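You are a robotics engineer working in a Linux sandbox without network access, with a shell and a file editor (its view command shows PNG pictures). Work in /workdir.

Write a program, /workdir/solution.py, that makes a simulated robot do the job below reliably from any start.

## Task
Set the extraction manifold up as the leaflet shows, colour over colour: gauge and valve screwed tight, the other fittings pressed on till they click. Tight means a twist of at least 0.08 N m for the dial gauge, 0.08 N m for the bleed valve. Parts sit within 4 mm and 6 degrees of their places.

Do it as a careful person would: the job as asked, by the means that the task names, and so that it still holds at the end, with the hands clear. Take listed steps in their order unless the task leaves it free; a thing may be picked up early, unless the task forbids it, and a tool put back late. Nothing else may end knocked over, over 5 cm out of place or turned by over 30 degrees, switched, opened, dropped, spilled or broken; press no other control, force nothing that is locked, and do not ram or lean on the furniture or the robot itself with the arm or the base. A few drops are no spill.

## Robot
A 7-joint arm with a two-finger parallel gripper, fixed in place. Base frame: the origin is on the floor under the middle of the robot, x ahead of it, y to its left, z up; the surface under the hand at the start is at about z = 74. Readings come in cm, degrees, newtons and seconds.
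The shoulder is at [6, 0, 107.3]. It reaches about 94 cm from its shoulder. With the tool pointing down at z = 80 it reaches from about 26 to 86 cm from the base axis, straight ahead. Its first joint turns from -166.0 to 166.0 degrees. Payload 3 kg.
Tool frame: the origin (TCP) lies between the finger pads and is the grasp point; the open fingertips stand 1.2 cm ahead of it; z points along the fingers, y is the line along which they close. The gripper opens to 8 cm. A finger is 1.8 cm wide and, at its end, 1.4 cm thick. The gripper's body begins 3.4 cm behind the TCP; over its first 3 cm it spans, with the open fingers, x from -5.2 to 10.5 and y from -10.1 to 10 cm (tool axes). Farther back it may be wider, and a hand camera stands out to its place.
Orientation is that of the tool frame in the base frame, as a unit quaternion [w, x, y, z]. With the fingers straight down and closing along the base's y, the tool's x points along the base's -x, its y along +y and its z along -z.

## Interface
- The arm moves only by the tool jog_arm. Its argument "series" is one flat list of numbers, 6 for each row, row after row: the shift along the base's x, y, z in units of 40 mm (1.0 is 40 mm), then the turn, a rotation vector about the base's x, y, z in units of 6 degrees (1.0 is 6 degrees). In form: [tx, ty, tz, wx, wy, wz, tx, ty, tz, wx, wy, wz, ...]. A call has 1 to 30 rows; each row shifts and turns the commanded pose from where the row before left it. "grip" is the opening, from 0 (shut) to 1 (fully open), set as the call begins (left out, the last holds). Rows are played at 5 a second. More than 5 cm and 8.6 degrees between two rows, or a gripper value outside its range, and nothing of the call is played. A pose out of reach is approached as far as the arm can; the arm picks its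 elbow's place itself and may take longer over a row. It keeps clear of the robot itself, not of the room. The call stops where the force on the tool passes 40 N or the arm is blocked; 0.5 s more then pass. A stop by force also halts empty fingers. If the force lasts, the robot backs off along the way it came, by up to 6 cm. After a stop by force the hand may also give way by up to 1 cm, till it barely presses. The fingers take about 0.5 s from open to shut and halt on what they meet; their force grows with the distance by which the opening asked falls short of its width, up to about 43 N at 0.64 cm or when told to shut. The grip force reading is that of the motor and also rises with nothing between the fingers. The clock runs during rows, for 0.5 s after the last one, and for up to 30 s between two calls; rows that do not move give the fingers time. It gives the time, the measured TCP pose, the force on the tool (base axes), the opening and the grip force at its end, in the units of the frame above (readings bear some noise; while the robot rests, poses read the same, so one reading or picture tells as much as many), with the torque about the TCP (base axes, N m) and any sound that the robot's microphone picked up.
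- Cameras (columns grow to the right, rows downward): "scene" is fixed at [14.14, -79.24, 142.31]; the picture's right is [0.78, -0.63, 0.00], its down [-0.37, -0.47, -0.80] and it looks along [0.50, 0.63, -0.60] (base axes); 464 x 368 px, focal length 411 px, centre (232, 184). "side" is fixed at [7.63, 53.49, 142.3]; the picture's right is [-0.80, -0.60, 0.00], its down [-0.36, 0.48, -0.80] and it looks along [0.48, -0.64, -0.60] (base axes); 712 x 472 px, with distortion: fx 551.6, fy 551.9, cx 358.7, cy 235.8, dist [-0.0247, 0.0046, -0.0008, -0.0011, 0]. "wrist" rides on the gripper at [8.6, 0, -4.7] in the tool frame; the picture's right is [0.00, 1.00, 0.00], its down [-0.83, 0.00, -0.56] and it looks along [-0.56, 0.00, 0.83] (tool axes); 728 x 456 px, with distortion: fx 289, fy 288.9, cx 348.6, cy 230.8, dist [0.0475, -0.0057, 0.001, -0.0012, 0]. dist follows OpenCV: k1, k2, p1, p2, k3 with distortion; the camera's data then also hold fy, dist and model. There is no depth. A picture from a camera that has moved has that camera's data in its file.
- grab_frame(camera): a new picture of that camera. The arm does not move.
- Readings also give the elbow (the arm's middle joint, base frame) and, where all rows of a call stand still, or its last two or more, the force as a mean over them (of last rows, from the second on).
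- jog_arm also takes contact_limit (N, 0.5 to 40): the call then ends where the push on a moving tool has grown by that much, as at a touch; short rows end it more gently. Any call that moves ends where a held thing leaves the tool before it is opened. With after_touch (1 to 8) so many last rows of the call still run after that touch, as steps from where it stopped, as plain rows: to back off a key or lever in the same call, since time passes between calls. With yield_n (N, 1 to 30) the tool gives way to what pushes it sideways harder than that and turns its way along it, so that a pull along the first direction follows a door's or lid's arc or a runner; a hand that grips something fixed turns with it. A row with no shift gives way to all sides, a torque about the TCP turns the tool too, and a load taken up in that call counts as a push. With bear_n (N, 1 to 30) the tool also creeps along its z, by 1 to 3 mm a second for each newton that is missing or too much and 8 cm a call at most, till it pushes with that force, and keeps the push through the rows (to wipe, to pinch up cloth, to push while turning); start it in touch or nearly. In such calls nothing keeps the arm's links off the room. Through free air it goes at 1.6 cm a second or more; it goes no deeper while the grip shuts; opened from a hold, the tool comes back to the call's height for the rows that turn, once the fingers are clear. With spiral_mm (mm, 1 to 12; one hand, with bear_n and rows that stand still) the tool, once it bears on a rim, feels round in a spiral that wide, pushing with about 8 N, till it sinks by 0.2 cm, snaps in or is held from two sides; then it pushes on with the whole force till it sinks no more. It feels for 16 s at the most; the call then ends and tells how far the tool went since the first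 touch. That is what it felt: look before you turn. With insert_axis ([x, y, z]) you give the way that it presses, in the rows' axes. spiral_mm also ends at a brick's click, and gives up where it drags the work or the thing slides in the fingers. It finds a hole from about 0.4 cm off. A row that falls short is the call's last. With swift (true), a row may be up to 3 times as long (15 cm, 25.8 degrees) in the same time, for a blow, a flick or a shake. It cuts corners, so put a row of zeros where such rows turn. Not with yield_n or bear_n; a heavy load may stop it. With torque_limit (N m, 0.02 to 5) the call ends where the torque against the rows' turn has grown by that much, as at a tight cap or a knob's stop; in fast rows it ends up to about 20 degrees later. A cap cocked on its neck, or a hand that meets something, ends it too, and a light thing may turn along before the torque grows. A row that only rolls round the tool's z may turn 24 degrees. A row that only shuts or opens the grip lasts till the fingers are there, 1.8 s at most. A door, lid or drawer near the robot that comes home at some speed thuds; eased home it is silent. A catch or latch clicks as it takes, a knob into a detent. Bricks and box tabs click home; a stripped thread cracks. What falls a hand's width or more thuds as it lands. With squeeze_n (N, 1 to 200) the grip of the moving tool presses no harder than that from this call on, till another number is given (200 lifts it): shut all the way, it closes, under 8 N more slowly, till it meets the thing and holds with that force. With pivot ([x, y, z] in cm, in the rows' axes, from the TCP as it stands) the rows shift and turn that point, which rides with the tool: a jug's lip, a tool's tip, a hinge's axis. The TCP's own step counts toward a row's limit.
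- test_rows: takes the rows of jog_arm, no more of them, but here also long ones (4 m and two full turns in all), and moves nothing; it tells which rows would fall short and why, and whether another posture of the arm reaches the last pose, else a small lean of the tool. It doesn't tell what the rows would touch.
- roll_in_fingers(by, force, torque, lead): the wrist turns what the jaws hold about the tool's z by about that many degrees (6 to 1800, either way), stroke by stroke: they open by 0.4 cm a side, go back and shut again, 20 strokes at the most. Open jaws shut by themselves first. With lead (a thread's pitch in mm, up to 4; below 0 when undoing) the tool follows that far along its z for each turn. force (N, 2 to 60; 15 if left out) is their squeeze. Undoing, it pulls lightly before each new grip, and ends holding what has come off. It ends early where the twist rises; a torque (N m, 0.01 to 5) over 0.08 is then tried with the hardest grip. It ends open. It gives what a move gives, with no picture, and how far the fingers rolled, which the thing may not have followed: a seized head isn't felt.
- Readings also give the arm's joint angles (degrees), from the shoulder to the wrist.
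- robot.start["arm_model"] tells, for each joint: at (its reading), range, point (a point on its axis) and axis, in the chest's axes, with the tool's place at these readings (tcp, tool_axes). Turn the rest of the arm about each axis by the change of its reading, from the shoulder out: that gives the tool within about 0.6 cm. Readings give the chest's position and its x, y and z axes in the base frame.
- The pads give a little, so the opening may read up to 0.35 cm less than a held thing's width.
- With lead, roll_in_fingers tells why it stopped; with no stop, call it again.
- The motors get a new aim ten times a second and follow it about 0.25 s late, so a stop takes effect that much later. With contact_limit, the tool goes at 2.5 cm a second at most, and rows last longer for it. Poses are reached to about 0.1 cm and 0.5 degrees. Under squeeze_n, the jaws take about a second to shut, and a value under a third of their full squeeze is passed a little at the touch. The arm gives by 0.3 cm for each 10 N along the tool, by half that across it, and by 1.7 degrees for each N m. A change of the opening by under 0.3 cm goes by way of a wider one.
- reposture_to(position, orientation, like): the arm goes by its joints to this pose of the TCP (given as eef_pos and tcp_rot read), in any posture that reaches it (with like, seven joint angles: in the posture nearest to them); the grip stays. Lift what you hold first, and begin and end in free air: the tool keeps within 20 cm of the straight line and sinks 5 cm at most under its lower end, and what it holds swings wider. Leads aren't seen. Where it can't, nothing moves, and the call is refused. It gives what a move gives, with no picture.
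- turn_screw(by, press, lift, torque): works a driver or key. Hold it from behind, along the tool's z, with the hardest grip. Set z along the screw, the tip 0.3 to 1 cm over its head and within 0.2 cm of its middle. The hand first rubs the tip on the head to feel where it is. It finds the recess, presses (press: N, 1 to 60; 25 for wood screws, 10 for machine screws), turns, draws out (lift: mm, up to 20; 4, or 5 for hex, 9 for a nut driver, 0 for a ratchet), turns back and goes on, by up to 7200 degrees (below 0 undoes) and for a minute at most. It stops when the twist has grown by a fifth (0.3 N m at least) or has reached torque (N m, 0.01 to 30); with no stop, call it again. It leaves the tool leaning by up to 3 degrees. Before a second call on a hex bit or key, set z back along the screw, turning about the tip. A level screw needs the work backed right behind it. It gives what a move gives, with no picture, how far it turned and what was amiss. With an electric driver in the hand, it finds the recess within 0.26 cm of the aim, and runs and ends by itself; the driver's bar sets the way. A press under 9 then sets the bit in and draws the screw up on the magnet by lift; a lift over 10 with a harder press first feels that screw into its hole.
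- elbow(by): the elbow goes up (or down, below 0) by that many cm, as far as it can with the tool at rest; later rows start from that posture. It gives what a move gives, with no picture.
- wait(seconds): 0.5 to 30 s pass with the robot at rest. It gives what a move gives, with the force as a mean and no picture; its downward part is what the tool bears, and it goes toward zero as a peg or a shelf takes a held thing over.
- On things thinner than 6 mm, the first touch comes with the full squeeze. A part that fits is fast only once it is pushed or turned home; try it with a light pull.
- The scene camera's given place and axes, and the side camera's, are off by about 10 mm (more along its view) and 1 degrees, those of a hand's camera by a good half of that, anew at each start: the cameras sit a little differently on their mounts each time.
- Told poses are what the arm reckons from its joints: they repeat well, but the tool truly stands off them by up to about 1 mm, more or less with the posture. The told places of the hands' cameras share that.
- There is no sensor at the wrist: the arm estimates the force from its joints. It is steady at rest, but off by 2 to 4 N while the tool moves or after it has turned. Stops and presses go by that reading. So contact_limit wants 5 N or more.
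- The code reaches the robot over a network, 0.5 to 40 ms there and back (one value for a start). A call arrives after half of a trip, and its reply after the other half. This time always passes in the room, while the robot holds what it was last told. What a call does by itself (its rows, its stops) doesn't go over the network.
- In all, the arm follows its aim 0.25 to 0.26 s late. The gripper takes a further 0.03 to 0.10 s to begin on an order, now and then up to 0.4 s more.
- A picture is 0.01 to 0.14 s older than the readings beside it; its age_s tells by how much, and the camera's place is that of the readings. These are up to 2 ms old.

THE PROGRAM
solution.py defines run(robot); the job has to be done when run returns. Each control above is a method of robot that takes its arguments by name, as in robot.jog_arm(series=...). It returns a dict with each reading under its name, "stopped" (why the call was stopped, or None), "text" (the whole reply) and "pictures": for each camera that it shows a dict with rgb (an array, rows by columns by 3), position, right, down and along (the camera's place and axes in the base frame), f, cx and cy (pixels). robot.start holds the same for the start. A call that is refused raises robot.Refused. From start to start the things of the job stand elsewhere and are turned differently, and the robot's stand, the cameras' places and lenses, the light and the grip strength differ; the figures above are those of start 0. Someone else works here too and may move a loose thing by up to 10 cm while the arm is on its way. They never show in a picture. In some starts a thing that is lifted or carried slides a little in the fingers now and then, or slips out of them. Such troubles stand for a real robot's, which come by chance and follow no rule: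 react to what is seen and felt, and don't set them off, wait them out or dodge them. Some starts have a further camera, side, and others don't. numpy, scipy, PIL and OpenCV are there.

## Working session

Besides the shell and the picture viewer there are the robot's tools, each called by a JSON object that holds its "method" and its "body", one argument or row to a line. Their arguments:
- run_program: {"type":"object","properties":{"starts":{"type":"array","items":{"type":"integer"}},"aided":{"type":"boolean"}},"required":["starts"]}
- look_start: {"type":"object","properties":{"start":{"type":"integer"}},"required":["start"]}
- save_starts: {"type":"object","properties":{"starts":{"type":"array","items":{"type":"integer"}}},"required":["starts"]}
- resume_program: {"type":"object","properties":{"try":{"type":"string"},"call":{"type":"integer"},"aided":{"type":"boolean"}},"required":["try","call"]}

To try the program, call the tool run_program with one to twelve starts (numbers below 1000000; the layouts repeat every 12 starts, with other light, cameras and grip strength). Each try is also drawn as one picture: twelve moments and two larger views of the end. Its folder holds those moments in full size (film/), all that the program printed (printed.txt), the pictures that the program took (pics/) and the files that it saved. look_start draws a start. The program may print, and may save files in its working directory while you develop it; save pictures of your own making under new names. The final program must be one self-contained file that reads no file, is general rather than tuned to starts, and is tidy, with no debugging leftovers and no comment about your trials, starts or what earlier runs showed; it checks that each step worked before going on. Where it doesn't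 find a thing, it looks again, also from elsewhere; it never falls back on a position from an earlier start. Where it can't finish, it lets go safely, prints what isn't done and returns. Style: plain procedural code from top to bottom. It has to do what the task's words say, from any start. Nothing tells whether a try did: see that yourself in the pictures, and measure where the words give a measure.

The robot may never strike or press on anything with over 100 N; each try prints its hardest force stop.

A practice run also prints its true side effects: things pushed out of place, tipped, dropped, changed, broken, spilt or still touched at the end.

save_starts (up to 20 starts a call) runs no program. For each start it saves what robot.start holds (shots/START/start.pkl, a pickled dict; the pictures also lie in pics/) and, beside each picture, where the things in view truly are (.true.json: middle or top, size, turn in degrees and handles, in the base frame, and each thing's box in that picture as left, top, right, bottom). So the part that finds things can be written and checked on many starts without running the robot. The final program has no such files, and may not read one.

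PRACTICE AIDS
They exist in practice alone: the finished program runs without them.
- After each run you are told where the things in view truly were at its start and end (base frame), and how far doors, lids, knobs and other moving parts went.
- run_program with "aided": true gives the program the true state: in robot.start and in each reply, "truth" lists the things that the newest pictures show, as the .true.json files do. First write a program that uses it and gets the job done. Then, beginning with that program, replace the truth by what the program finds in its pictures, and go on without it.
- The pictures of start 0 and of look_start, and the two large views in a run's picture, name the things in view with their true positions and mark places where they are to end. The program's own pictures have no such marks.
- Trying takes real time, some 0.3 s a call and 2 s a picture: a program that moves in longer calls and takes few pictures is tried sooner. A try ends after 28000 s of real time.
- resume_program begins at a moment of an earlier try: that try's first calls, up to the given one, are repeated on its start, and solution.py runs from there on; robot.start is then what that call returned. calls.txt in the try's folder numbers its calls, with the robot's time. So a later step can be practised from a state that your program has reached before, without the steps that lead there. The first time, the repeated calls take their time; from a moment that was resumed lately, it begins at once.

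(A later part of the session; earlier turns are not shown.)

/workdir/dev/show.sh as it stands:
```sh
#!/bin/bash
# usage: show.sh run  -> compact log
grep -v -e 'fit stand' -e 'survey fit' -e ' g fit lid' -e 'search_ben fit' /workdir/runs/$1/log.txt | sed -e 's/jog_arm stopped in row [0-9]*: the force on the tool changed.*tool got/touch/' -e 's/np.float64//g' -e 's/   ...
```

```bash
cd /workdir; for s in 13 14 19 21; do echo "== $s"; grep -e 'left the tool' -e thud -e slipped runs/022_start$s/log.txt | grep -v TEXT | cut -c1-190; done; for s in 16 17; do echo "== $s"; grep -B2 -A2 '40 N' runs/022_start$s/log.txt | grep -v TEXT| cut -c1-200; done; for s in 18 22; do echo "== $s"; dev/show.sh 022_start$s 135 | sed -n '/mount red stopcock/,/mount blue stopcock/p' | grep -e 'fit .*stopcock' -e sink -e heard -e grasp -e TRUTH -e '!' | grep -v still_ther; done
```

```text
== 13
[279|610]    jog_arm stopped in row 9: the held thing left the tool; the commanded pose is now the measured one ['heard: thud'] F [0.5, 0.8, -3.0] w 0.0 []
[279|610]  ! bring right stopper the right stopper slipped out of the fingers
== 14
[32|58]  ! pick rack the rack slipped out of the fingers
== 19
[339|692]    jog_arm stopped in row 3: the held thing left the tool; the commanded pose is now the measured one [] F [-0.1, -0.1, 0.2] w 0.0 []
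[339|692]  ! pick green stopcock the green stopcock slipped out of the fingers
== 21
[192|292]    jog_arm stopped in row 7: the held thing left the tool; the commanded pose is now the measured one [] F [-0.2, -1.5, -0.5] w 0.0 []
[192|292]  ! bring gauge the gauge slipped out of the fingers
== 16
[353|694]    still_ther fit blue stopcock 1.00 d [-0.01  0.01 -0.    0.27  0.01  0.  ] 
[355|700]    still_ther fit blue stopcock 1.00 d [-0.02  0.01 -0.01  0.21  0.06 -0.  ] 
[358|704]    jog_arm stopped in row 1: the force on the tool passed its limit at 40 N (the readings are from after the stop); the commanded pose is now the measured one [] F [-1.2, 1.1, 5.5] w 1.09 []
[360|705]    pick fit blue stopcock 0.60 d [ 0.05  0.03 -0.31  0.   -0.67  0.97] 
[361|706]   picked w 1.09
--
[366|712]    stays fit lid 0.86 d [-0.04 -0.01 -0.01 -0.02  0.01  0.04] err [ 0.02  0.03 -0.08] yaw -0.3 tilt 0.3/0
[368|715]    jog_arm None ['heard: snap'] F [-0.1, 0.3, 3.4] w 1.21 []
[368|715]   sink -0.23 lateral [ 0.03 -0.06]
[372|718]    check_seat fit blue stopcock 0.80 d [-0.01 -0.    0.08  0.26 -0.08 -0.57] 
[372|718] mount red cartridge
== 17
[368|720]    still_ther fit blue stopcock 1.00 d [-0.01  0.   -0.    0.19  0.    0.  ] 
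[370|725]    still_ther fit blue stopcock 1.00 d [-0.    0.02 -0.    0.25 -0.04 -0.  ] 
[373|730]    jog_arm stopped in row 1: the force on the tool passed its limit at 40 N (the readings are from after the stop); the commanded pose is now the measured one [] F [1.5, 0.6, -0.8] w 1.68 []
[374|730]  ! pick blue stopcock the fingers closed to 1.68 cm, which is not the blue stopcock
[374|730]   grasp heading 104 lean 0 room 2.33 (0, 0.3)
== 18
[287|607] grasp heading 35 lean 0 room 0.91 (0, 0.3)
[296|623] pick fit red stopcock 0.63 d [ 0. 0.06 0.03 0.83 -0. 0.01] err [ 0.04 -0.22 0.03] yaw 0.2 tilt 0.8/0
[302|630] bring fit red stopcock 0.21 d [-0.02 -0.01 0.02 -0.34 0. -0.76] err [-0.2 -0.25 -0.01] yaw -25.5 tilt 0.4/1
[302|630] bring fit red stopcock 0.00 d [ 0. 0. 0.13 -0.03 0. -0.01] err [-0.18 -0.24 -0.41] yaw -24.7 tilt 0.1/1
[302|630] bring fit red stopcock 0.01 d [-0.02 -0. -0.19 0. 0. -0.51] err [-0.2 -0.25 -1.22] yaw -25.2 tilt 0.1/1
[302|630] bring fit red stopcock 0.02 d [ 0.07 -0. -0.09 -0.03 -0. 1.44] err [-0.1 -0.24 0.38] yaw -23.3 tilt 0.1/1
[304|634] touch ['heard: snap'] F [1.4, -0.6, -0.2] w 1.09 []
[304|634] sink 0.09 lateral [0.01 0.01]
[308|638] TRUTH red stopcock [52.4, -8.2, 91.0] -37.0 -> [52.4, -8.3, 89.1] -36.0 0
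[308|638] check_seat fit red stopcock 0.73 d [ 0.02 0.01 -0.04 -0.13 0.63 -0.25] err [-0.2 -0.14 -0.09] yaw -26.1 tilt 0.6/0
[308|638] grasp heading 131 lean 0 room 2.33 (0, 0.3)
[317|653] pick fit yellow stopcock 0.17 d [-0.01 0.05 0.03 0. 0.1 0.18] err [ 0.03 -0.13 0.05] yaw 0.4 tilt 0.1/1
[317|653] pick fit yellow stopcock 0.17 d [-0.04 0.05 0.5 0. 0.36 -0.02] err [ 0.01 -0.13 0.02] yaw 0.2 tilt 0.3/1
[317|653] pick fit yellow stopcock 0.00 d [-0. 0.01 -0. 0. 0.02 -0.01] err [ 0.03 -0.17 -0.99] yaw 0.2 tilt 0.1/1
[317|653] pick fit yellow stopcock 0.17 d [ 0.01 0.05 -0.45 0. -0.02 0.18] err [ 0.04 -0.12 0.06] yaw 0.4 tilt 0.1/1
[323|661] bring fit yellow stopcock 0.34 d [ 0.07 0.05 0.14 0. -0.89 1.46] err [ 0.08 -0.11 0.17] yaw 1.2 tilt 1.1/0
[323|661] bring fit yellow stopcock 0.06 d [ 0. 0.03 -0.11 0. 0. -0.03] err [ 0.01 -0.13 -0.58] yaw -0.3 tilt 0.2/0
[323|661] bring fit yellow stopcock 0.06 d [-0.02 0.03 0.38 0. 0.19 -0.03] err [-0. -0.13 -0.59] yaw -0.3 tilt 0.1/0
[323|661] bring fit yellow stopcock 0.42 d [ 0.09 0.05 -0.33 0. -1.08 1.48] err [ 0.09 -0.11 0.2 ] yaw 1.2 tilt 1.3/0
[325|665] touch ['heard: snap'] F [-1.1, -0.6, 0.7] w 1.12 []
[325|665] sink 0.09 lateral [ 0.05 -0.02]
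[329|668] TRUTH yellow stopcock [53.8, -10.9, 90.9] -61.0 -> [53.8, -11.0, 89.1] -61.0 0
[329|668] check_seat fit yellow stopcock 0.87 d [-0.01 0.02 0.12 0.06 -0.14 -0.36] err [-0.05 -0.13 0.06] yaw -0.6 tilt 0.2/0
[329|668] grasp heading 122 lean 0 room 1.77 (0, 0.3)
[338|682] pick fit green stopcock 0.83 d [ 0. 0.03 -0.04 0. -0.03 0.27] err [-0.06 -0.18 0.01] yaw 0.6 tilt 0.1/0
[344|689] bring fit green stopcock 0.08 d [ 0. 0.01 -0.13 0. 0.02 0. ] err [ 0.06 -0.22 -0.06] yaw 29.8 tilt 0.1/1
[344|689] bring fit green stopcock 0.01 d [-0.01 0.03 0.2 0. 0.13 -0. ] err [ 0.05 -0.2 -0.24] yaw 29.8 tilt 0.1/1
[344|689] bring fit green stopcock 0.00 d [ 0. 0. -0.03 0. -0.01 0. ] err [ 0.06 -0.23 -0.97] yaw 29.8 tilt 0.1/1
[344|689] bring fit green stopcock 0.03 d [-0.01 0.02 0.37 0. 0.09 0. ] err [ 0.05 -0.21 0.94] yaw 29.8 tilt 0.1/1
[346|693] touch ['heard: snap'] F [-0.9, 0.4, 0.9] w 1.05 []
[346|693] sink 0.14 lateral [-0. -0.01]
[350|696] TRUTH green stopcock [55.4, -13.6, 90.8] -91.0 -> [55.3, -13.6, 89.1] -89.0 0
[350|696] check_seat fit green stopcock 0.13 d [ 0. -0. -0.24 -0.07 0.09 -0. ] err [ 0.14 -0.22 -0.32] yaw 27.7 tilt 0.1/0
[350|696] ! check_seated green stopcock the green stopcock is not to be seen in its place
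== 22
[288|601] grasp heading 51 lean 0 room 0.91 (0, 0.3)
[297|616] pick fit red stopcock 0.62 d [-0.02 0.01 0.04 0.16 0. -0.84] err [ 0.02 -0.19 0.06] yaw -1.2 tilt 0.3/0
[303|623] bring fit red stopcock 0.95 d [-0.03 -0.04 0.03 -0.66 -0. 0.32] err [ 0.02 -0.18 0.06] yaw 0.7 tilt 0.6/0
[305|627] jog_arm None ['heard: snap'] F [-4.4, 0.5, 11.2] w 1.12 []
[305|627] sink 0.03 lateral [-0.03 0.07]
[309|630] TRUTH red stopcock [60.0, -4.6, 90.9] -100.0 -> [60.1, -4.6, 89.1] -100.0 0
[309|630] check_seat fit red stopcock 0.87 d [-0.01 0.01 0.02 -0.28 -0.12 -0.08] err [ 0.01 -0.2 -0.01] yaw 0.4 tilt 0.3/0
[309|630] grasp heading 147 lean 0 room 2.06 (0, 0.3)
[318|647] pick fit yellow stopcock 0.43 d [ 0.01 -0. 0.05 -0. -0.13 0.09] err [ 0.02 -0.21 0.05] yaw 0.7 tilt 0.2/0
[318|647] pick fit yellow stopcock 0.48 d [-0. 0. 0.54 -0. -0.06 0.07] err [ 0.01 -0.21 0.04] yaw 0.7 tilt 0.2/0
[318|647] pick fit yellow stopcock 0.02 d [-0. 0.02 0. 0. 0.04 -0.04] err [ 0.02 -0.19 -0.99] yaw 0.6 tilt 0.2/0
[318|647] pick fit yellow stopcock 0.43 d [ 0.02 -0. -0.44 -0. -0.17 0.08] err [ 0.03 -0.21 0.06] yaw 0.7 tilt 0.2/0
[324|654] bring fit yellow stopcock 0.55 d [ 0.03 0.01 0.05 0. -0.42 0.47] err [ 0.06 -0.22 -0.05] yaw 1.0 tilt 0.7/0
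[324|654] bring fit yellow stopcock 0.11 d [-0.01 0.01 0. 0. 0.08 -0.03] err [ 0.04 -0.22 -0.59] yaw 0.5 tilt 0.3/0
[324|654] bring fit yellow stopcock 0.03 d [-0. 0. 0.09 -0. 0.01 -0.05] err [ 0.04 -0.22 -1.01] yaw 0.5 tilt 0.3/0
[324|654] bring fit yellow stopcock 0.02 d [-0.01 0.01 0. 0. 0.08 -0.02] err [ 0.04 -0.22 0.41] yaw 0.6 tilt 0.3/0
[326|658] jog_arm None ['heard: snap'] F [-4.0, 0.3, 10.6] w 1.11 []
[326|658] sink 0.06 lateral [-0. 0.04]
[330|661] TRUTH yellow stopcock [59.5, -7.7, 91.0] -100.0 -> [59.5, -7.7, 89.1] -100.0 0
[330|661] check_seat fit yellow stopcock 0.68 d [-0.01 0.02 0.08 -0.18 -0.07 0.25] err [ 0.05 -0.13 0.03] yaw 0.7 tilt 0.2/0
[330|661] grasp heading 137 lean 0 room 2.33 (0, 0.3)
[339|675] pick fit green stopcock 1.00 d [ 0.01 0.01 -0.03 0. -0.16 0.48] err [-0.06 -0.2 -0.04] yaw -0.0 tilt 0.2/1
[345|682] bring fit green stopcock 0.08 d [-0.06 0.23 -0.04 0. 0.59 -0.42] err [-0.02 -0.08 0.1 ] yaw 26.1 tilt 0.5/3
[345|682] bring fit green stopcock 0.00 d [-0.07 0.2 0.34 0. 0.62 -0.33] err [-0.02 -0.11 -0.02] yaw 26.2 tilt 0.5/3
[345|682] bring fit green stopcock 0.00 d [ 0.02 0.01 -0.56 0. -0.13 0. ] err [ 0.03 -0.3 -1.43] yaw 26.6 tilt 0.3/3
[345|682] bring fit green stopcock 0.04 d [-0.03 0.23 -0.35 0. 0.34 -0.01] err [ 0. -0.08 0.28] yaw 26.6 tilt 0.3/3
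[347|686] sink 0.8 lateral [-0.01 0.08]
[349|688] sink 0.79 lateral [0.05 0.03]
[351|692] touch ['heard: snap'] F [-0.5, -0.7, 2.3] w 1.04 []
[351|692] sink 0.16 lateral [ 0.04 -0.08]
[355|695] TRUTH green stopcock [59.1, -10.9, 90.8] -126.0 -> [59.1, -10.7, 89.1] -126.0 0
[355|695] check_seat fit green stopcock 0.34 d [-0. -0.02 0.05 0.42 -0.03 -0.04] err [ 0.25 -0.26 0.03] yaw 26.6 tilt 0.4/0
```

```bash
cd /workdir && wc -l src/*.py dev/*.py && cat src/a_head.py src/b_models.py
```

```text
    14 src/a_head.py
    85 src/b_models.py
   104 src/c_geom.py
   212 src/d_fit.py
    95 src/e_search.py
   152 src/f_arm.py
   187 src/g_look.py
   333 src/h_job.py
    16 dev/a1.py
    36 dev/ba0.py
    26 dev/base.py
    13 dev/chk.py
    18 dev/e1.py
    24 dev/e2.py
    13 dev/e3.py
    25 dev/e4.py
    28 dev/e5.py
    21 dev/e6.py
    16 dev/e7.py
     7 dev/embed.py
    20 dev/ev.py
    38 dev/exp_head.py
    24 dev/fit0.py
    19 dev/fit1.py
    12 dev/goon.py
    64 dev/lib.py
    66 dev/log.py
     9 dev/mos.py
    14 dev/resume.py
     7 dev/seeviews.py
     4 dev/state.py
     4 dev/sub.py
     8 dev/t1.py
    22 dev/t10.py
    14 dev/t20.py
     8 dev/t21.py
    18 dev/t22.py
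     7 dev/t23.py
     7 dev/t24.py
    19 dev/t25.py
     9 dev/t26.py
    25 dev/t_search.py
    16 dev/t_survey.py
    83 dev/tri.py
     9 dev/tri2.py
     8 dev/tv.py
    11 dev/x.py
     7 dev/zoom.py
  1977 total
"""Sets up the extraction manifold as its leaflet shows.

Lengths are in cm and angles in degrees. Every thing is described by a few boxes and
upright cylinders, whose outlines are fitted to the pictures of the wrist camera.
"""
from types import SimpleNamespace as Record

import cv2
import numpy as np
from scipy.linalg import block_diag
from scipy.ndimage import distance_transform_edt
from scipy.optimize import linear_sum_assignment
from scipy.spatial.transform import Rotation

# ---------------------------------------------------------------- what the things look like

PAINT = dict(table=(92, 97, 100), white=(185, 185, 176), red=(160, 36, 32), yellow=(185, 155, 25),
             green=(32, 110, 55), blue=(40, 82, 165), brass=(125, 90, 18), grey=(105, 110, 116),
             black=(36, 36, 37), shade=(60, 62, 58), steel=(112, 114, 118), tray=(106, 111, 116),
             label=(170, 145, 25), colour=(100, 100, 70), vague=(0, 0, 0), glass=(0, 0, 0))
PAINTS = list(PAINT)  # glass hides nothing; edges that border on something vague are not used
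RGB = np.array(list(PAINT.values()), float)
COLOURS = ("red", "yellow", "green", "blue")


def box(x, y, z0, z1, length, width, paint, fit=1):
    """An upright box. With fit=0 it hides things and is in the way, but its edges are not looked for."""
    return [0, x, y, z0, z1, length / 2, width / 2, PAINTS.index(paint), fit]


def rod(x, y, z0, z1, diameter, paint, fit=1):
    return [1, x, y, z0, z1, diameter / 2, diameter / 2, PAINTS.index(paint), fit]


def spot(x, y, z, diameter, paint, fit=1):
    return rod(x, y, z, z + 0.01, diameter, paint, fit)


def frame(z0, z1, length, width, bar, paint, fit=1):
    return ([box(0, j * (width - bar) / 2, z0, z1, length, bar, paint, fit) for j in (-1, 1)]
            + [box(i * (length - bar) / 2, 0, z0, z1, bar, width - 2 * bar, paint, fit) for i in (-1, 1)])


# A thing's x runs along its length, to the right as the leaflet shows it; y points to its back.
ROW_Y = -2.0
ROW_X = dict(zip(COLOURS, (-4.8, -1.6, 1.6, 4.8)))
CORNERS = ((-1, -1), (1, -1), (1, 1), (-1, 1))

TANK = frame(0, 11.4, 21.0, 10.5, 0.85, "glass", 0) + [box(5.5, -5.26, 1.8, 3.0, 6.95, 0.02, "label")]
TANK += [spot(8.8 * i, 3.6 * j, 0.04, 1.44, "black") for i, j in CORNERS]

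RACK = [box(0, 0, 0, 0.3, 18.7, 8.2, "white"), box(0, -0.08, 4.2, 4.65, 16.0, 7.0, "white"),
        box(0, -2, 0.4, 1.1, 13.0, 2.8, "white", 0), box(0, 1.35, 4.65, 9.75, 4.4, 0.9, "white", 0)]
RACK += [rod(7.3 * i, 2.8 * j, 0.4, 4.2, 0.8, "white", 0) for i, j in CORNERS]
RACK += [spot(x, -0.38, 4.68, 0.95, c) for c, x in ROW_X.items()]
RACK += [spot(x, ROW_Y, 4.65, 1.75, "shade") for x in ROW_X.values()]

GASKET = frame(0.6, 1.05, 21.8, 11.3, 1.3, "black") + frame(0, 0.6, 21.8, 11.3, 0.3, "black")
GASKET_SHADOW = [box(0, 0, 0, 0.01, 21.2, 10.7, "vague", 0)]

LID = [box(0, 0, 2.65, 3.77, 21.38, 10.88, "white"), box(-1.1, 1.0, 3.8, 6.0, 3.2, 1.0, "white", 0)]
LID += [rod(8.9 * i, 3.65 * j, 0, 2.6, 0.9, "white", 0) for i, j in CORNERS]
LID += [spot(x, -4.2, 3.81, 0.95, c) for c, x in ROW_X.items()]
LID += [rod(x, ROW_Y, 3.8, 4.6, 1.41, c) for c, x in ROW_X.items()]
LID += [rod(x, ROW_Y, 3.8, 4.6, 1.41, "grey") for x in (-8.0, 8.0)]
LID += [rod(-7.2, 2.8, 3.8, 4.6, 1.85, "brass"), rod(3.4, 2.8, 3.8, 4.6, 1.65, "brass"),
        rod(8.4, 2.8, 3.8, 4.6, 1.55, "brass")]

TRAY = [box(0, 0, 0, 2.0, 21.6, 10.0, "tray"), box(0, 0, 0, 0.01, 22.1, 10.5, "vague", 0)]
TRAY += [spot(x, -2.7, 2.0, 0.5, "black") for x in (-8.8, -4.4, 0, 4.4, 8.8)]
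TRAY += [spot(x, 2.7, 2.0, width, "black") for x, width in ((-7.8, 1.0), (0, 0.8), (4.4, 0.7), (8.8, 0.5))]
STAND = [box(0, 0, 0, 3.1, 18.05, 9.05, "tray"), box(0, 0, 0, 0.01, 18.55, 9.55, "vague", 0)]
STAND += [spot(x, y, 3.1, 1.75, "black") for x in (-6.6, -2.2, 2.2, 6.6) for y in (-2.4, 2.4)]
LEAFLET = [box(0, 0.1, 0, 30.0, 42.0, 0.2, "white")]
LEAFLET_LEAN = 28

# The small parts have their origin at their lower tip.
GAUGE = [rod(0, 0, 0, 1.8, 1.0, "brass", 0), rod(0, 0, 1.77, 3.75, 4.07, "black"), spot(0, 0, 3.8, 3.7, "white")]
VALVE = [rod(0, 0, 0, 0.8, 0.7, "brass", 0), rod(0, 0, 0.8, 2.1, 1.25, "brass"), rod(0, 0, 2.1, 3.3, 2.4, "brass")]
NIPPLE = [rod(0, 0, 0, 0.75, 0.6, "brass"), rod(0, 0, 0.75, 1.75, 1.5, "steel"), rod(0, 0, 1.75, 4.3, 0.85, "steel")]
STOPPER = [rod(0, 0, 0, 0.7, 0.4, "black"), rod(0, 0, 0.7, 2.3, 1.22, "black")]


def stopcock(colour):
    return [rod(0, 0, 0, 0.7, 0.4, "steel", 0), rod(0, 0, 0.7, 2.98, 1.15, "steel", 0),
            rod(0, 0, 2.98, 3.79, 1.18, colour), box(0, -1.34, 1.02, 2.95, 0.4, 0.5, colour),
            box(0, -0.15, 1.6, 2.35, 0.75, 1.9, colour, 0)]


def tube(colour):
    return [rod(0, 0, 6.32, 7.92, 1.6, colour), spot(0, 0, 7.92, 1.6, "shade", 0),
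            rod(0, 0, 0, 8.6, 1.6, "glass", 0), spot(0, 0, 4.4, 2.2, "vague", 0)]


def cartridge(colour):
    return [rod(0, 0, 0, 0.8, 0.4, "white"), rod(0, 0, 0.8, 4.57, 1.5, "white"), rod(0, 0, 4.57, 6.14, 1.5, colour),
            rod(0, 0, 6.14, 6.8, 1.5, "white"), rod(0, 0, 6.8, 7.0, 2.1, "white")]
```

```bash
cd /workdir && cat src/c_geom.py src/d_fit.py
```

```text
# ---------------------------------------------------------------- poses and cameras

DOWN = np.diag([-1.0, 1.0, -1.0])
UP = np.array([0.0, 0.0, 1.0])


def turn(axis, degrees):
    return Rotation.from_euler(axis, degrees, degrees=True).as_matrix()


def pose(p=(0, 0, 0), rot=np.eye(3)):
    m = np.eye(4)
    m[:3, :3], m[:3, 3] = rot, p
    return m


def flat_pose(x, y, z, yaw=0.0):
    return pose((x, y, z), turn("z", yaw))


def raised(m, height):
    return pose((0, 0, height)) @ m


def step_pose(six):
    return pose(six[:3], Rotation.from_rotvec(six[3:], degrees=True).as_matrix())


def difference(a, b):
    """Shift and turn that lead from pose a to pose b, in a's axes."""
    m = inverse(a) @ b
    return np.r_[m[:3, 3], Rotation.from_matrix(m[:3, :3]).as_rotvec(degrees=True)]


def close(a, b, distance, angle):
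    change = difference(a, b)
    return np.linalg.norm(change[:3]) < distance and np.linalg.norm(change[3:]) < angle


def inverse(m):
    return pose(-m[:3, :3].T @ m[:3, 3], m[:3, :3].T)


def apply(m, points):
    return np.asarray(points, float) @ m[:3, :3].T + m[:3, 3]


def yaw_of(m):
    return np.degrees(np.arctan2(m[1, 0], m[0, 0]))


def tilt_of(m):
    return np.degrees(np.arccos(np.clip(m[2, 2], -1, 1)))


def wrap(degrees):
    return (degrees + 180) % 360 - 180


def project(view, points):
    """Pixels of points that are given in the camera's axes."""
    depth = np.maximum(points[..., 2], 0.5)
    x, y = np.clip(points[..., 0] / depth, -1.8, 1.8), np.clip(points[..., 1] / depth, -1.8, 1.8)
    k1, k2, p1, p2, k3 = view.dist
    r2 = x * x + y * y
    scale = 1 + r2 * (k1 + r2 * (k2 + r2 * k3))
    u = x * scale + 2 * p1 * x * y + p2 * (r2 + 2 * x * x)
    v = y * scale + 2 * p2 * x * y + p1 * (r2 + 2 * y * y)
    return np.stack([u * view.focal[0] + view.centre[0], v * view.focal[1] + view.centre[1]], -1)


def sample(image, pixels):
    pixels = pixels.astype(np.float32)
    return cv2.remap(image, pixels[..., 0], pixels[..., 1], cv2.INTER_LINEAR, borderMode=cv2.BORDER_CONSTANT)


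# The wrist camera as its place in the tool's frame is told; rig holds what the calibration adds.
TOLD_MOUNT = pose((8.58, 0.02, -4.68), turn("y", -34.25) @ turn("z", 90))
rig = Record(correction=np.eye(4), gain=None, view=None)


def make_view(picture, opening):
    """A picture with its camera's data, toned so that the bench always has the same grey."""
    axes = Rotation.from_matrix(np.c_[picture["right"], picture["down"], picture["along"]]).as_matrix()
    image = cv2.GaussianBlur(picture["rgb"].astype(np.float32), (0, 0), 0.7)
    if rig.gain is None:
        rig.gain = (RGB[0] / np.median(image[:len(image) * 2 // 3], (0, 1))).astype(np.float32)
    return Record(image=image * rig.gain, told=pose(picture["position"], axes), offset=np.eye(4), opening=opening,
                  focal=(picture["f"], picture.get("fy", picture["f"])), centre=(picture["cx"], picture["cy"]),
                  dist=np.array(picture.get("dist", np.zeros(5)), float))


def camera_of(view):
    return view.told @ rig.correction @ view.offset


def tool_of(view):
    return view.told @ inverse(TOLD_MOUNT)


def pixels_of(view, points):
    return project(view, apply(inverse(camera_of(view)), points))


# ---------------------------------------------------------------- fitting outlines to pictures

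def make_thing(name, solids, where=None, slack=None):
    """slack: how far the pose may differ from where it is expected (three shifts, three turns).
    base: the thing that it rests on or in, if that is not the bench."""
    return Record(name=name, solids=np.array(solids, float), pose=where, slack=slack, base=None, lean=np.eye(4))


def slack_about(m, slack):
    """Slack that is given in another frame, as rows of motions of a thing whose pose in that frame is m."""
    motions = np.diag(np.array(slack, float))
    shifts = motions[:, :3] + np.cross(np.radians(motions[:, 3:]), m[:3, 3])
    return np.c_[shifts @ m[:3, :3], motions[:, 3:] @ m[:3, :3]]


def corners_of(thing):
    """The eight corners of the box round each solid, in the base frame."""
    return apply(thing.pose, [[(x + i * hx, y + j * hy, z) for i, j in CORNERS for z in (z0, z1)]
                              for _, x, y, z0, z1, hx, hy, _, _ in thing.solids])


def fingers_in(view):
    half = view.opening / 2
    solids = []
    for side in (-1, 1):
        solids += [box(0, side * (half + 0.7), -1.2, 1.35, 2.1, 1.6, "vague", 0),
                   box(0, side * (half + 1.3), -2.4, -0.4, 2.3, 2.3, "vague", 0),
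                   box(0, side * (half + 1.7), -4.5, -2.4, 2.5, 2.6, "vague", 0)]
    return make_thing("fingers", solids, tool_of(view))


def cast(things, eye, rays):
    """For each ray the distance, the paint and the upward facing of the first solid that it meets."""
    best = np.full(len(rays), np.inf)
    paint, top = np.zeros(len(rays), int), np.ones(len(rays), bool)
    for thing in things:
        s = thing.solids[thing.solids[:, 7] != PAINTS.index("glass")]
        o = apply(inverse(thing.pose), eye)
        d = rays @ thing.pose[:3, :3] + 1e-12
        dx, dy, dz = d[:, :1], d[:, 1:2], d[:, 2:]
        ox, oy = o[0] - s[:, 1], o[1] - s[:, 2]
        z0, z1 = (s[:, 3] - o[2]) / dz, (s[:, 4] - o[2]) / dz
        x0, x1, y0, y1 = (-s[:, 5] - ox) / dx, (s[:, 5] - ox) / dx, (-s[:, 6] - oy) / dy, (s[:, 6] - oy) / dy
        a, b = dx * dx + dy * dy, dx * ox + dy * oy
        square = b * b - a * (ox * ox + oy * oy - s[:, 5] ** 2)
        root = np.sqrt(np.maximum(square, 0))
        is_rod = s[:, 0] == 1
        enter = np.where(is_rod, (-b - root) / a, np.maximum(np.minimum(x0, x1), np.minimum(y0, y1)))
        leave = np.where(is_rod, (-b + root) / a, np.minimum(np.maximum(x0, x1), np.maximum(y0, y1)))
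        near = np.maximum(enter, np.minimum(z0, z1))
        near[(near >= np.minimum(leave, np.maximum(z0, z1))) | (near < 0)] = np.inf
        first = near.argmin(1)
        rows = np.arange(len(rays))
        closer = near[rows, first] < best
        best[closer] = near[rows, first][closer]
        paint[closer] = s[first, 7][closer]
        top[closer] = (near[rows, first] > enter[rows, first])[closer]
    return best, paint, top


def outline(solids, eye, spacing):
    """Points and directions along the edges of the solids, with each point's solid."""
    points, directions, owners = [], [], []

    def line(a, b, owner):
        n = int(np.clip(np.linalg.norm(b - a) / spacing, 0, 30))
        points.append(a + np.outer((np.arange(n) + 0.5) / max(n, 1), b - a))
        directions.append(np.tile((b - a) / np.linalg.norm(b - a), (n, 1)))
        owners.append(np.full(n, owner))

    for i, (is_rod, x, y, z0, z1, hx, hy, _, fit) in enumerate(solids):
        if not fit:
            continue
        levels = (z0, z1) if z1 - z0 > 0.05 else (z1,)
        if is_rod:
            n = int(np.clip(2 * np.pi * hx / spacing, 12, 48))
            c, s = np.cos(np.arange(n) * 2 * np.pi / n), np.sin(np.arange(n) * 2 * np.pi / n)
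            for z in levels:
                points.append(np.c_[x + hx * c, y + hx * s, np.full(n, z)])
                directions.append(np.c_[-s, c, np.zeros(n)])
                owners.append(np.full(n, i))
            away = np.hypot(eye[0] - x, eye[1] - y)
            angles = np.arctan2(eye[1] - y, eye[0] - x) + np.array([-1, 1]) * np.arccos(min(1, hx / (away + 1e-9)))
            uprights = np.c_[x + hx * np.cos(angles), y + hx * np.sin(angles)]
        else:
            uprights = np.array(CORNERS) * (hx, hy) + (x, y)
            for z in levels:
                for k in range(4):
                    line(np.r_[uprights[k - 1], z], np.r_[uprights[k], z], i)
        for corner in uprights:
            line(np.r_[corner, z0], np.r_[corner, z1], i)
    return np.vstack(points), np.vstack(directions), np.concatenate(owners)


def visible_edges(view, thing, scene):
    """The points of the thing's outline that the view shows, and the change of colour across each
    (zero for steel against grey, which may be the lighter or the darker)."""
    camera = camera_of(view)
    to_camera = inverse(camera) @ thing.pose
    eye = inverse(to_camera)[:3, 3]
    points, directions, owners = outline(thing.solids, eye, 4 * np.linalg.norm(eye) / view.focal[0])
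    seen = apply(to_camera, points)
    pixels = project(view, seen)
    size = np.array(view.image.shape[1::-1])
    keep = (seen[:, 2] > 3) & (pixels > 6).all(1) & (pixels < size - 7).all(1)
    points, directions, owners, seen = points[keep], directions[keep], owners[keep], seen[keep]
    distance = np.linalg.norm(seen, axis=1)
    rays = seen / distance[:, None]
    along = directions @ to_camera[:3, :3].T
    across = np.cross(rays, along)
    across /= np.linalg.norm(across, axis=1, keepdims=True) + 1e-9
    probes = np.vstack([rays + across * k / view.focal[0] for k in (-2.2, -0.3, 0.3, 2.2)])
    others = [other for other in scene if other is not thing and other.pose is not None]
    depth, paint, top = (a.reshape(4, -1) for a in cast(
        [thing, fingers_in(view)] + others, camera[:3, 3], probes @ camera[:3, :3].T))
    colour = RGB[paint] * np.where(top, 1.0, 0.8)[..., None]
    change = colour[2] - colour[1]
    shiny = (paint[1:3] == PAINTS.index("steel")).any(0) & (np.linalg.norm(change, axis=1) < 60)
    keep = (abs(np.minimum(depth[1], depth[2]) - distance) < 0.4) & (shiny | (np.linalg.norm(change, axis=1) > 12))
    change[shiny] = 0
    keep &= (paint[0] == paint[1]) & (paint[2] == paint[3]) & (paint != PAINTS.index("vague")).all(0)
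    keep &= (paint[1] != paint[2]) | (paint[1] == PAINTS.index("tray"))
    pixels = project(view, seen)
    tangent = project(view, seen + 0.01 * along) - pixels
    normal = np.c_[-tangent[:, 1], tangent[:, 0]] / (np.linalg.norm(tangent, axis=1, keepdims=True) + 1e-12)
    normal *= np.sign(((project(view, seen + 0.01 * across) - pixels) * normal).sum(1, keepdims=True))
    return Record(view=view, thing=thing, points=points[keep], normal=normal[keep], change=change[keep],
                  owners=owners[keep], found=pixels[keep])


def search_edges(edges, reach):
    """Looks across each edge point, up to reach pixels either way, for its change of colour."""
    view, normal = edges.view, edges.normal
    pixels = edges.found
    steps = np.arange(-reach - 1.5, reach + 1.6, 0.5)
    line = pixels[:, None] + steps[None, :, None] * normal[:, None]
    tangent = np.c_[normal[:, 1], -normal[:, 0]][:, None]
    profile = sum(sample(view.image, line + k * tangent) for k in (-1, 0, 1)) / 3
    slope = profile[:, 4:] - profile[:, :-4]
    contrast = np.linalg.norm(edges.change, axis=1)
    steepness = np.linalg.norm(slope, axis=2) + 1e-6
    match = np.maximum((slope * edges.change[:, None]).sum(2) / (contrast[:, None] + 1e-6), 0) ** 2 / steepness
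    match, contrast = np.where(contrast[:, None] > 0, match, steepness), np.where(contrast > 0, contrast, 20)
    offsets = steps[2:-2]
    peak = (match[:, 1:-1] >= match[:, :-2]) & (match[:, 1:-1] > match[:, 2:])
    merit = np.minimum(match[:, 1:-1], contrast[:, None]) * peak * np.exp(-0.5 * (offsets[1:-1] / reach) ** 2)
    k, rows = merit.argmax(1) + 1, np.arange(len(pixels))
    before, at, after = match[rows, k - 1], match[rows, k], match[rows, k + 1]
    shift = offsets[k] + 0.25 * np.clip((before - after) / (before - 2 * at + after - 1e-9), -1, 1)
    edges.found = pixels + shift[:, None] * normal
    edges.trust = (merit.max(1) > 0) * (at > 3 + 0.1 * contrast) * np.clip(at / 25, 0.2, 1)


def edge_errors(edges):
    """Pixels by which each edge point is off, and their change with the thing's and the camera's pose."""
    view = edges.view
    to_camera = inverse(camera_of(view)) @ edges.thing.pose
    seen = apply(to_camera, edges.points)
    error = ((project(view, seen) - edges.found) * edges.normal).sum(1)
    push = np.c_[edges.normal, -(edges.normal * seen[:, :2]).sum(1) / seen[:, 2]] * view.focal[0] / seen[:, 2:]
    own = push @ to_camera[:3, :3]
    return (error, np.c_[own, np.radians(np.cross(edges.points, own))],
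            -np.c_[push, np.radians(np.cross(seen, push))])


def fit(things, views, scene=(), reaches=(8, 5, 3, 2), calibrate=False):
    """Moves the things till their outlines lie on the pictures; with calibrate, the camera's mount too."""
    scene = list(things) + [other for other in scene if all(other is not thing for thing in things)]
    expected = [thing.pose for thing in things]
    slack = [thing.slack for thing in things]
    if calibrate:
        slack += [(2, 2, 2, 2, 2, 2)] + [(0.03, 0.03, 0.03, 0.05, 0.05, 0.05)] * len(views)
    motions = block_diag(*[np.diag(s) if np.ndim(s) == 1 else s for s in slack])
    prior = np.linalg.inv(motions.T @ motions)
    for reach in reaches:
        groups = [(i, j, visible_edges(view, thing, scene))
                  for i, thing in enumerate(things) for j, view in enumerate(views)]
        groups = [group for group in groups if len(group[2].points) > 3]
        for _, _, edges in groups:
            search_edges(edges, reach)
        for _ in range(4):
            state = [difference(a, thing.pose) for a, thing in zip(expected, things)]
            if calibrate:
                state += [difference(np.eye(4), m) for m in [rig.correction] + [view.offset for view in views]]
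            normal, pull = prior.copy(), -prior @ np.ravel(state)
            for i, j, edges in groups:
                error, by_thing, by_camera = edge_errors(edges)
                blocks = [i, len(things), len(things) + 1 + j] if calibrate else [i]
                columns = np.ravel([range(6 * b, 6 * b + 6) for b in blocks])
                slopes = np.hstack([by_thing, by_camera, by_camera][:len(blocks)])
                weight = edges.trust / (1 + (error / (0.3 * reach)) ** 2) ** 2
                normal[np.ix_(columns, columns)] += slopes.T @ (slopes * weight[:, None])
                pull[columns] -= slopes.T @ (weight * error)
            steps = [step_pose(six) for six in np.linalg.solve(normal, pull).reshape(-1, 6)]
            for thing, step in zip(things, steps):
                thing.pose = thing.pose @ step
            if calibrate:
                rig.correction = rig.correction @ steps[len(things)]
                for view, step in zip(views, steps[len(things) + 1:]):
                    view.offset = view.offset @ step
    return [edges for _, _, edges in groups]


def support_of(edges):
    """The share of the edge points that were found in place, in the direction where it is smallest."""
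    error, slopes, _ = edge_errors(edges)
    telling = slopes[:, :3] ** 2
    good = (abs(error) < 1.2) & (edges.trust > 0)
    spare = 0.05 * telling.sum() + 3 * telling.max()
    return min((telling[good].sum(0) + spare * good.mean()) / (telling.sum(0) + spare)) * min(1, good.sum() / 15)
```

```bash
cd /workdir && cat src/e_search.py src/f_arm.py
```

```text
# ---------------------------------------------------------------- searching a picture for a thing

CELL = 0.4


def ramp(values, low, high):
    return np.clip((values - low) / (high - low), 0, 1)


def likeness(view, paint):
    """For each pixel of the view, how much it looks like the paint (0 to 1)."""
    if paint == "colour":
        return np.max([likeness(view, colour) for colour in COLOURS], 0)
    tone = np.log((view.image + 10) / (RGB[0] + 10)).astype(np.float32)
    light = tone.mean(2)
    hue = tone - light[..., None]
    strength = np.linalg.norm(hue, axis=2)
    if paint == "white":
        return ramp(light, 0.1, 0.45) * ramp(strength, 0.35, 0.2)
    if paint in ("black", "shade"):
        return ramp(light, 0.1, -0.6) * ramp(strength, 0.35, 0.2)
    wanted = np.log((np.array(PAINT[paint]) + 10) / (RGB[0] + 10))
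    wanted = (wanted - wanted.mean()).astype(np.float32)
    wanted /= np.linalg.norm(wanted)
    return ramp(strength, 0.1, 0.45) * ramp(hue @ wanted / (strength + 1e-6), 0.75, 0.92)


def spread(points, count):
    """So many of the points, as far from one another as may be."""
    chosen, distance = [], np.full(len(points), np.inf)
    for _ in range(count):
        chosen.append(points[distance.argmax()])
        distance = np.minimum(distance, np.linalg.norm(points - chosen[-1], axis=1))
    return np.array(chosen)


def marks_of(things):
    """For each telling paint of the things: points that have it, and points close by that have not."""
    eye = np.array([0.0, -25.0, 45.0])
    across, up = np.meshgrid(np.arange(-0.55, 0.55, 0.004), np.arange(0.3, 1.15, 0.004))
    rays = np.stack([across, up, -np.ones_like(up)], -1).reshape(-1, 3)
    rays /= np.linalg.norm(rays, axis=1, keepdims=True)
    depth, paints, _ = cast(things, eye, rays)
    marks, telling = [], sorted(set(PAINTS[k] for k in paints) - {"table", "tray", "grey", "steel", "vague"})
    for paint in telling:
        has = paints == PAINTS.index(paint)
        within = distance_transform_edt(has.reshape(up.shape)).ravel()
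        gap, nearest = distance_transform_edt(~has.reshape(up.shape), return_indices=True)
        points = eye + rays * depth.reshape(up.shape)[tuple(nearest)].reshape(-1, 1)
        groups = points[(within >= min(2, within.max())) & (within < 5)], points[abs(gap.ravel() - 3.5) < 1]
        marks.append([paint] + [spread(group, max(16, 80 // len(telling))) for group in groups])
    return marks


def uncovered(view, things):
    """1 for the pixels that none of the things covers, else 0."""
    mask = np.ones(view.image.shape[:2], np.float32)
    for thing in things:
        for solid, corners in zip(thing.solids, corners_of(thing)):
            if PAINTS[int(solid[7])] != "glass":
                cv2.fillConvexPoly(mask, cv2.convexHull(np.round(pixels_of(view, corners)).astype(np.int32)), 0)
    return mask


def search(view, marks, level, area, yaws, mask, most=3):
    """The flat poses at this level that suit the marks best, each with its score (1 at the most)."""
    rim = int(max(np.hypot(*outer[:, :2].T).max() for _, _, outer in marks) / CELL) + 4
    xs, ys = (np.arange(low - rim * CELL, high + rim * CELL, CELL) for low, high in zip(*area))
    ground = np.stack(np.meshgrid(xs, ys, [0.0], indexing="ij"), -1)[:, :, 0]
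    layers, pixels, terms = {}, {}, []
    for paint, inner, outer in marks:
        looks = likeness(view, paint) * mask
        for points, sign in ((inner, 1), (outer, -1)):
            for point in points:
                z = round(2 * point[2]) / 2
                if z not in pixels:
                    pixels[z] = pixels_of(view, ground + (0, 0, level + z))
                if (paint, z) not in layers:
                    layers[paint, z] = cv2.GaussianBlur(sample(looks, pixels[z]), (0, 0), 0.6)
                terms.append((point, layers[paint, z], np.float32(sign / len(points) / len(marks))))
    nx, ny = len(xs) - 2 * rim, len(ys) - 2 * rim
    best, best_yaw = np.full((nx, ny), -1.0), np.zeros((nx, ny))
    for yaw in yaws:
        shifts = np.round(apply(flat_pose(0, 0, 0, yaw), [term[0] for term in terms]) / CELL).astype(int) + rim
        score = sum(weight * layer[i:i + nx, j:j + ny] for (i, j, _), (_, layer, weight) in zip(shifts, terms))
        best_yaw[score > best] = yaw
        best = np.maximum(best, score)
    found = []
    for _ in range(most):
        i, j = np.unravel_index(best.argmax(), best.shape)
        found.append((best[i, j], flat_pose(xs[rim + i], ys[rim + j], level, best_yaw[i, j])))
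        best[max(i - 4, 0):i + 5, max(j - 4, 0):j + 5] = -1
    return found


# ---------------------------------------------------------------- moving the arm

SHOULDER = np.array([6.0, 0.0, 107.3])
REST = [[0.0] * 6]
arm = Record(robot=None, pose=None, aim=None, opening=8.0, told="", held=None, hold=None, width=0.0)
world = Record(things=[], level=74.0)


class Trouble(Exception):
    """A step did not go as it should."""


def note(reply):
    w, x, y, z = reply["tcp_rot"]
    arm.pose = pose(reply["eef_pos"], Rotation.from_quat([x, y, z, w]).as_matrix())
    arm.opening = reply["grip_width"]
    arm.told += reply.get("text", "")
    if arm.held:
        arm.held.pose = arm.pose @ arm.hold
    return reply


def rows_between(a, b, pace):
    shift = b[:3, 3] - a[:3, 3]
    twist = Rotation.from_matrix(b[:3, :3] @ a[:3, :3].T).as_rotvec(degrees=True)
    n = int(max(1, np.ceil(np.linalg.norm(shift) / pace), np.ceil(np.linalg.norm(twist) / 7)))
    return [[*shift / 4 / n, *twist / 6 / n]] * n


def move(*targets, pace=4.0, **options):
    """Moves the tool through the poses, pace cm a row. Tells whether a contact limit ended the move."""
    rows = sum((rows_between(a, b, pace) + REST for a, b in zip((arm.aim,) + targets, targets)), [])
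    stopped = None
    while rows and not stopped:
        stopped = note(arm.robot.jog_arm(series=np.ravel(rows[:30]).tolist(), **options))["stopped"]
        rows = rows[30:]
    lag = difference(targets[-1], arm.pose)
    if stopped or np.linalg.norm(lag[:3]) > 1:
        arm.aim = arm.pose
    else:
        arm.aim = targets[-1] @ step_pose(lag * (0 if "contact_limit" in options else 0.3))
    if arm.held and arm.opening < arm.width - 0.45:
        lost, arm.held = arm.held, None
        raise Trouble(f"the {lost.name} slipped out of the fingers")
    if stopped and "contact_limit" not in options:
        raise Trouble(f"the arm was {stopped}")
    return bool(stopped)


def set_fingers(opening, squeeze=200):
    note(arm.robot.jog_arm(series=REST[0] * 2, grip=opening / 8, squeeze_n=squeeze))


def hand_pose(point, yaw=0, lean=0):
    """A tool pose in a thing's frame. At yaw 0 the camera is at the thing's front and the fingers close
    along its length; lean lowers the camera's side."""
    return pose(point, turn("z", 90 + yaw) @ turn("y", -lean) @ DOWN)


def heading(tool):
    """The hand's turn about the vertical; 0 with its camera toward the robot."""
    turned = np.arctan2(-tool[0, 1], tool[1, 1]) - np.arctan2(tool[1, 3], tool[0, 3])
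    return wrap(np.degrees(turned) - 45) + 45


def overreach(tool):
    """By how much the wrist would be too far from the shoulder."""
    wrist = tool[:3, 3] - 20.7 * tool[:3, 2] - SHOULDER
    along = wrist @ tool[:3, 2]
    return np.hypot(along, np.linalg.norm(wrist - along * tool[:3, 2]) - 8.8) - 70.8


def within_reach(tool):
    """The pose, drawn toward the robot as far as need be."""
    while overreach(tool) > 0 and np.hypot(*tool[:2, 3]) > 40:
        tool = pose(np.r_[-0.5 * tool[:2, 3] / np.hypot(*tool[:2, 3]), 0]) @ tool
    return tool


def block(x, y, z, step):
    axes = [np.linspace(low, high, int(np.ceil((high - low) / step)) + 1) for low, high in (x, y, z)]
    return np.stack(np.meshgrid(*axes), -1).reshape(-1, 3)


HAND = np.vstack([block((-5.2, 3.4), (-10.1, 10.1), (-11, -3.4), 1.1), block((3.4, 10.6), (-3, 3), (-11, -3.4), 1.1),
                  block((-7, 7), (-7, 7), (-27, -11), 3.5)])


def finger_points(opening):
    half = opening / 2
    finger = np.vstack([block((-0.9, 0.9), (half, half + 1.4), (0, 1.2), 0.45),
                        block((-1, 1), (half, half + 1.7), (-1, -0.4), 0.5),
                        block((-1.1, 1.1), (half + 0.3, half + 2.6), (-3.4, -1.6), 0.6)])
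    return np.vstack([finger, finger * (1, -1, 1)])


def gap(points, things):
    """The smallest distance from the points to the bench or to one of the things."""
    least = points[:, 2].min() - world.level
    for thing in things:
        if np.linalg.norm(points.mean(0) - thing.pose[:3, 3]) < 60:
            p, s = apply(inverse(thing.pose), points)[:, None], thing.solids
            dx, dy = abs(p[..., 0] - s[:, 1]), abs(p[..., 1] - s[:, 2])
            side = np.where(s[:, 0] == 1, np.hypot(dx, dy) - s[:, 5], np.maximum(dx - s[:, 5], dy - s[:, 6]))
            least = min(least, np.maximum(side, np.maximum(s[:, 3] - p[..., 2], p[..., 2] - s[:, 4])).min())
    return least


def others(*left_out):
    return [thing for thing in world.things if thing.pose is not None and all(thing is not x for x in left_out)]


def room_at(tool, opening, part):
    """How much room there is to spare with the tool at this pose: below 0 it is too tight or too far."""
    if not -110 < heading(tool) < 195:
        return -20
    reach = -max(overreach(tool), overreach(raised(tool, 9)))
    if reach < -0.5:
        return 3 * reach
    return min(3 * reach, gap(apply(tool, HAND), others(part)) - 0.8,
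               gap(apply(tool, finger_points(opening)), others(part)))


def aloft(tool):
    """The pose at the height where the hand and what it holds pass over everything on the bench."""
    points = np.vstack([HAND, finger_points(8)])
    if arm.held:
        points = np.vstack([points, *corners_of(make_thing("load", arm.held.solids, arm.hold))])
    tops = [corners_of(thing)[..., 2].max() for thing in others(arm.held) if thing.name != "leaflet"]
    top = max(tops + [world.level + 11.5])
    return raised(tool, top + 2.5 - apply(tool, points)[:, 2].min())


def approach(target, **options):
    if move(target, pace=2.5, contact_limit=15, **options):
        raise Trouble("the hand met something on its way")


def travel(target, **options):
    """Goes to the target over the top of everything."""
    height = max(aloft(arm.aim)[2, 3], aloft(target)[2, 3])
    start, end = (within_reach(raised(m, max(0, height - m[2, 3]))) for m in (arm.aim, target))
    if np.linalg.norm(start[:2, 3] - end[:2, 3]) < 1 and np.linalg.norm(difference(arm.aim, target)[3:]) < 8:
        approach(target, **options)
        return
    swing = heading(end) - heading(start)
    halfway = pose((start[:3, 3] + end[:3, 3]) / 2, turn("z", swing / 2) @ start[:3, :3])
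    move(*[start] * int(start[2, 3] > arm.aim[2, 3] + 0.1), *[halfway] * int(abs(swing) > 130), end, **options)
    if np.linalg.norm(end[:3, 3] - target[:3, 3]) > 0.05:
        approach(target)
```

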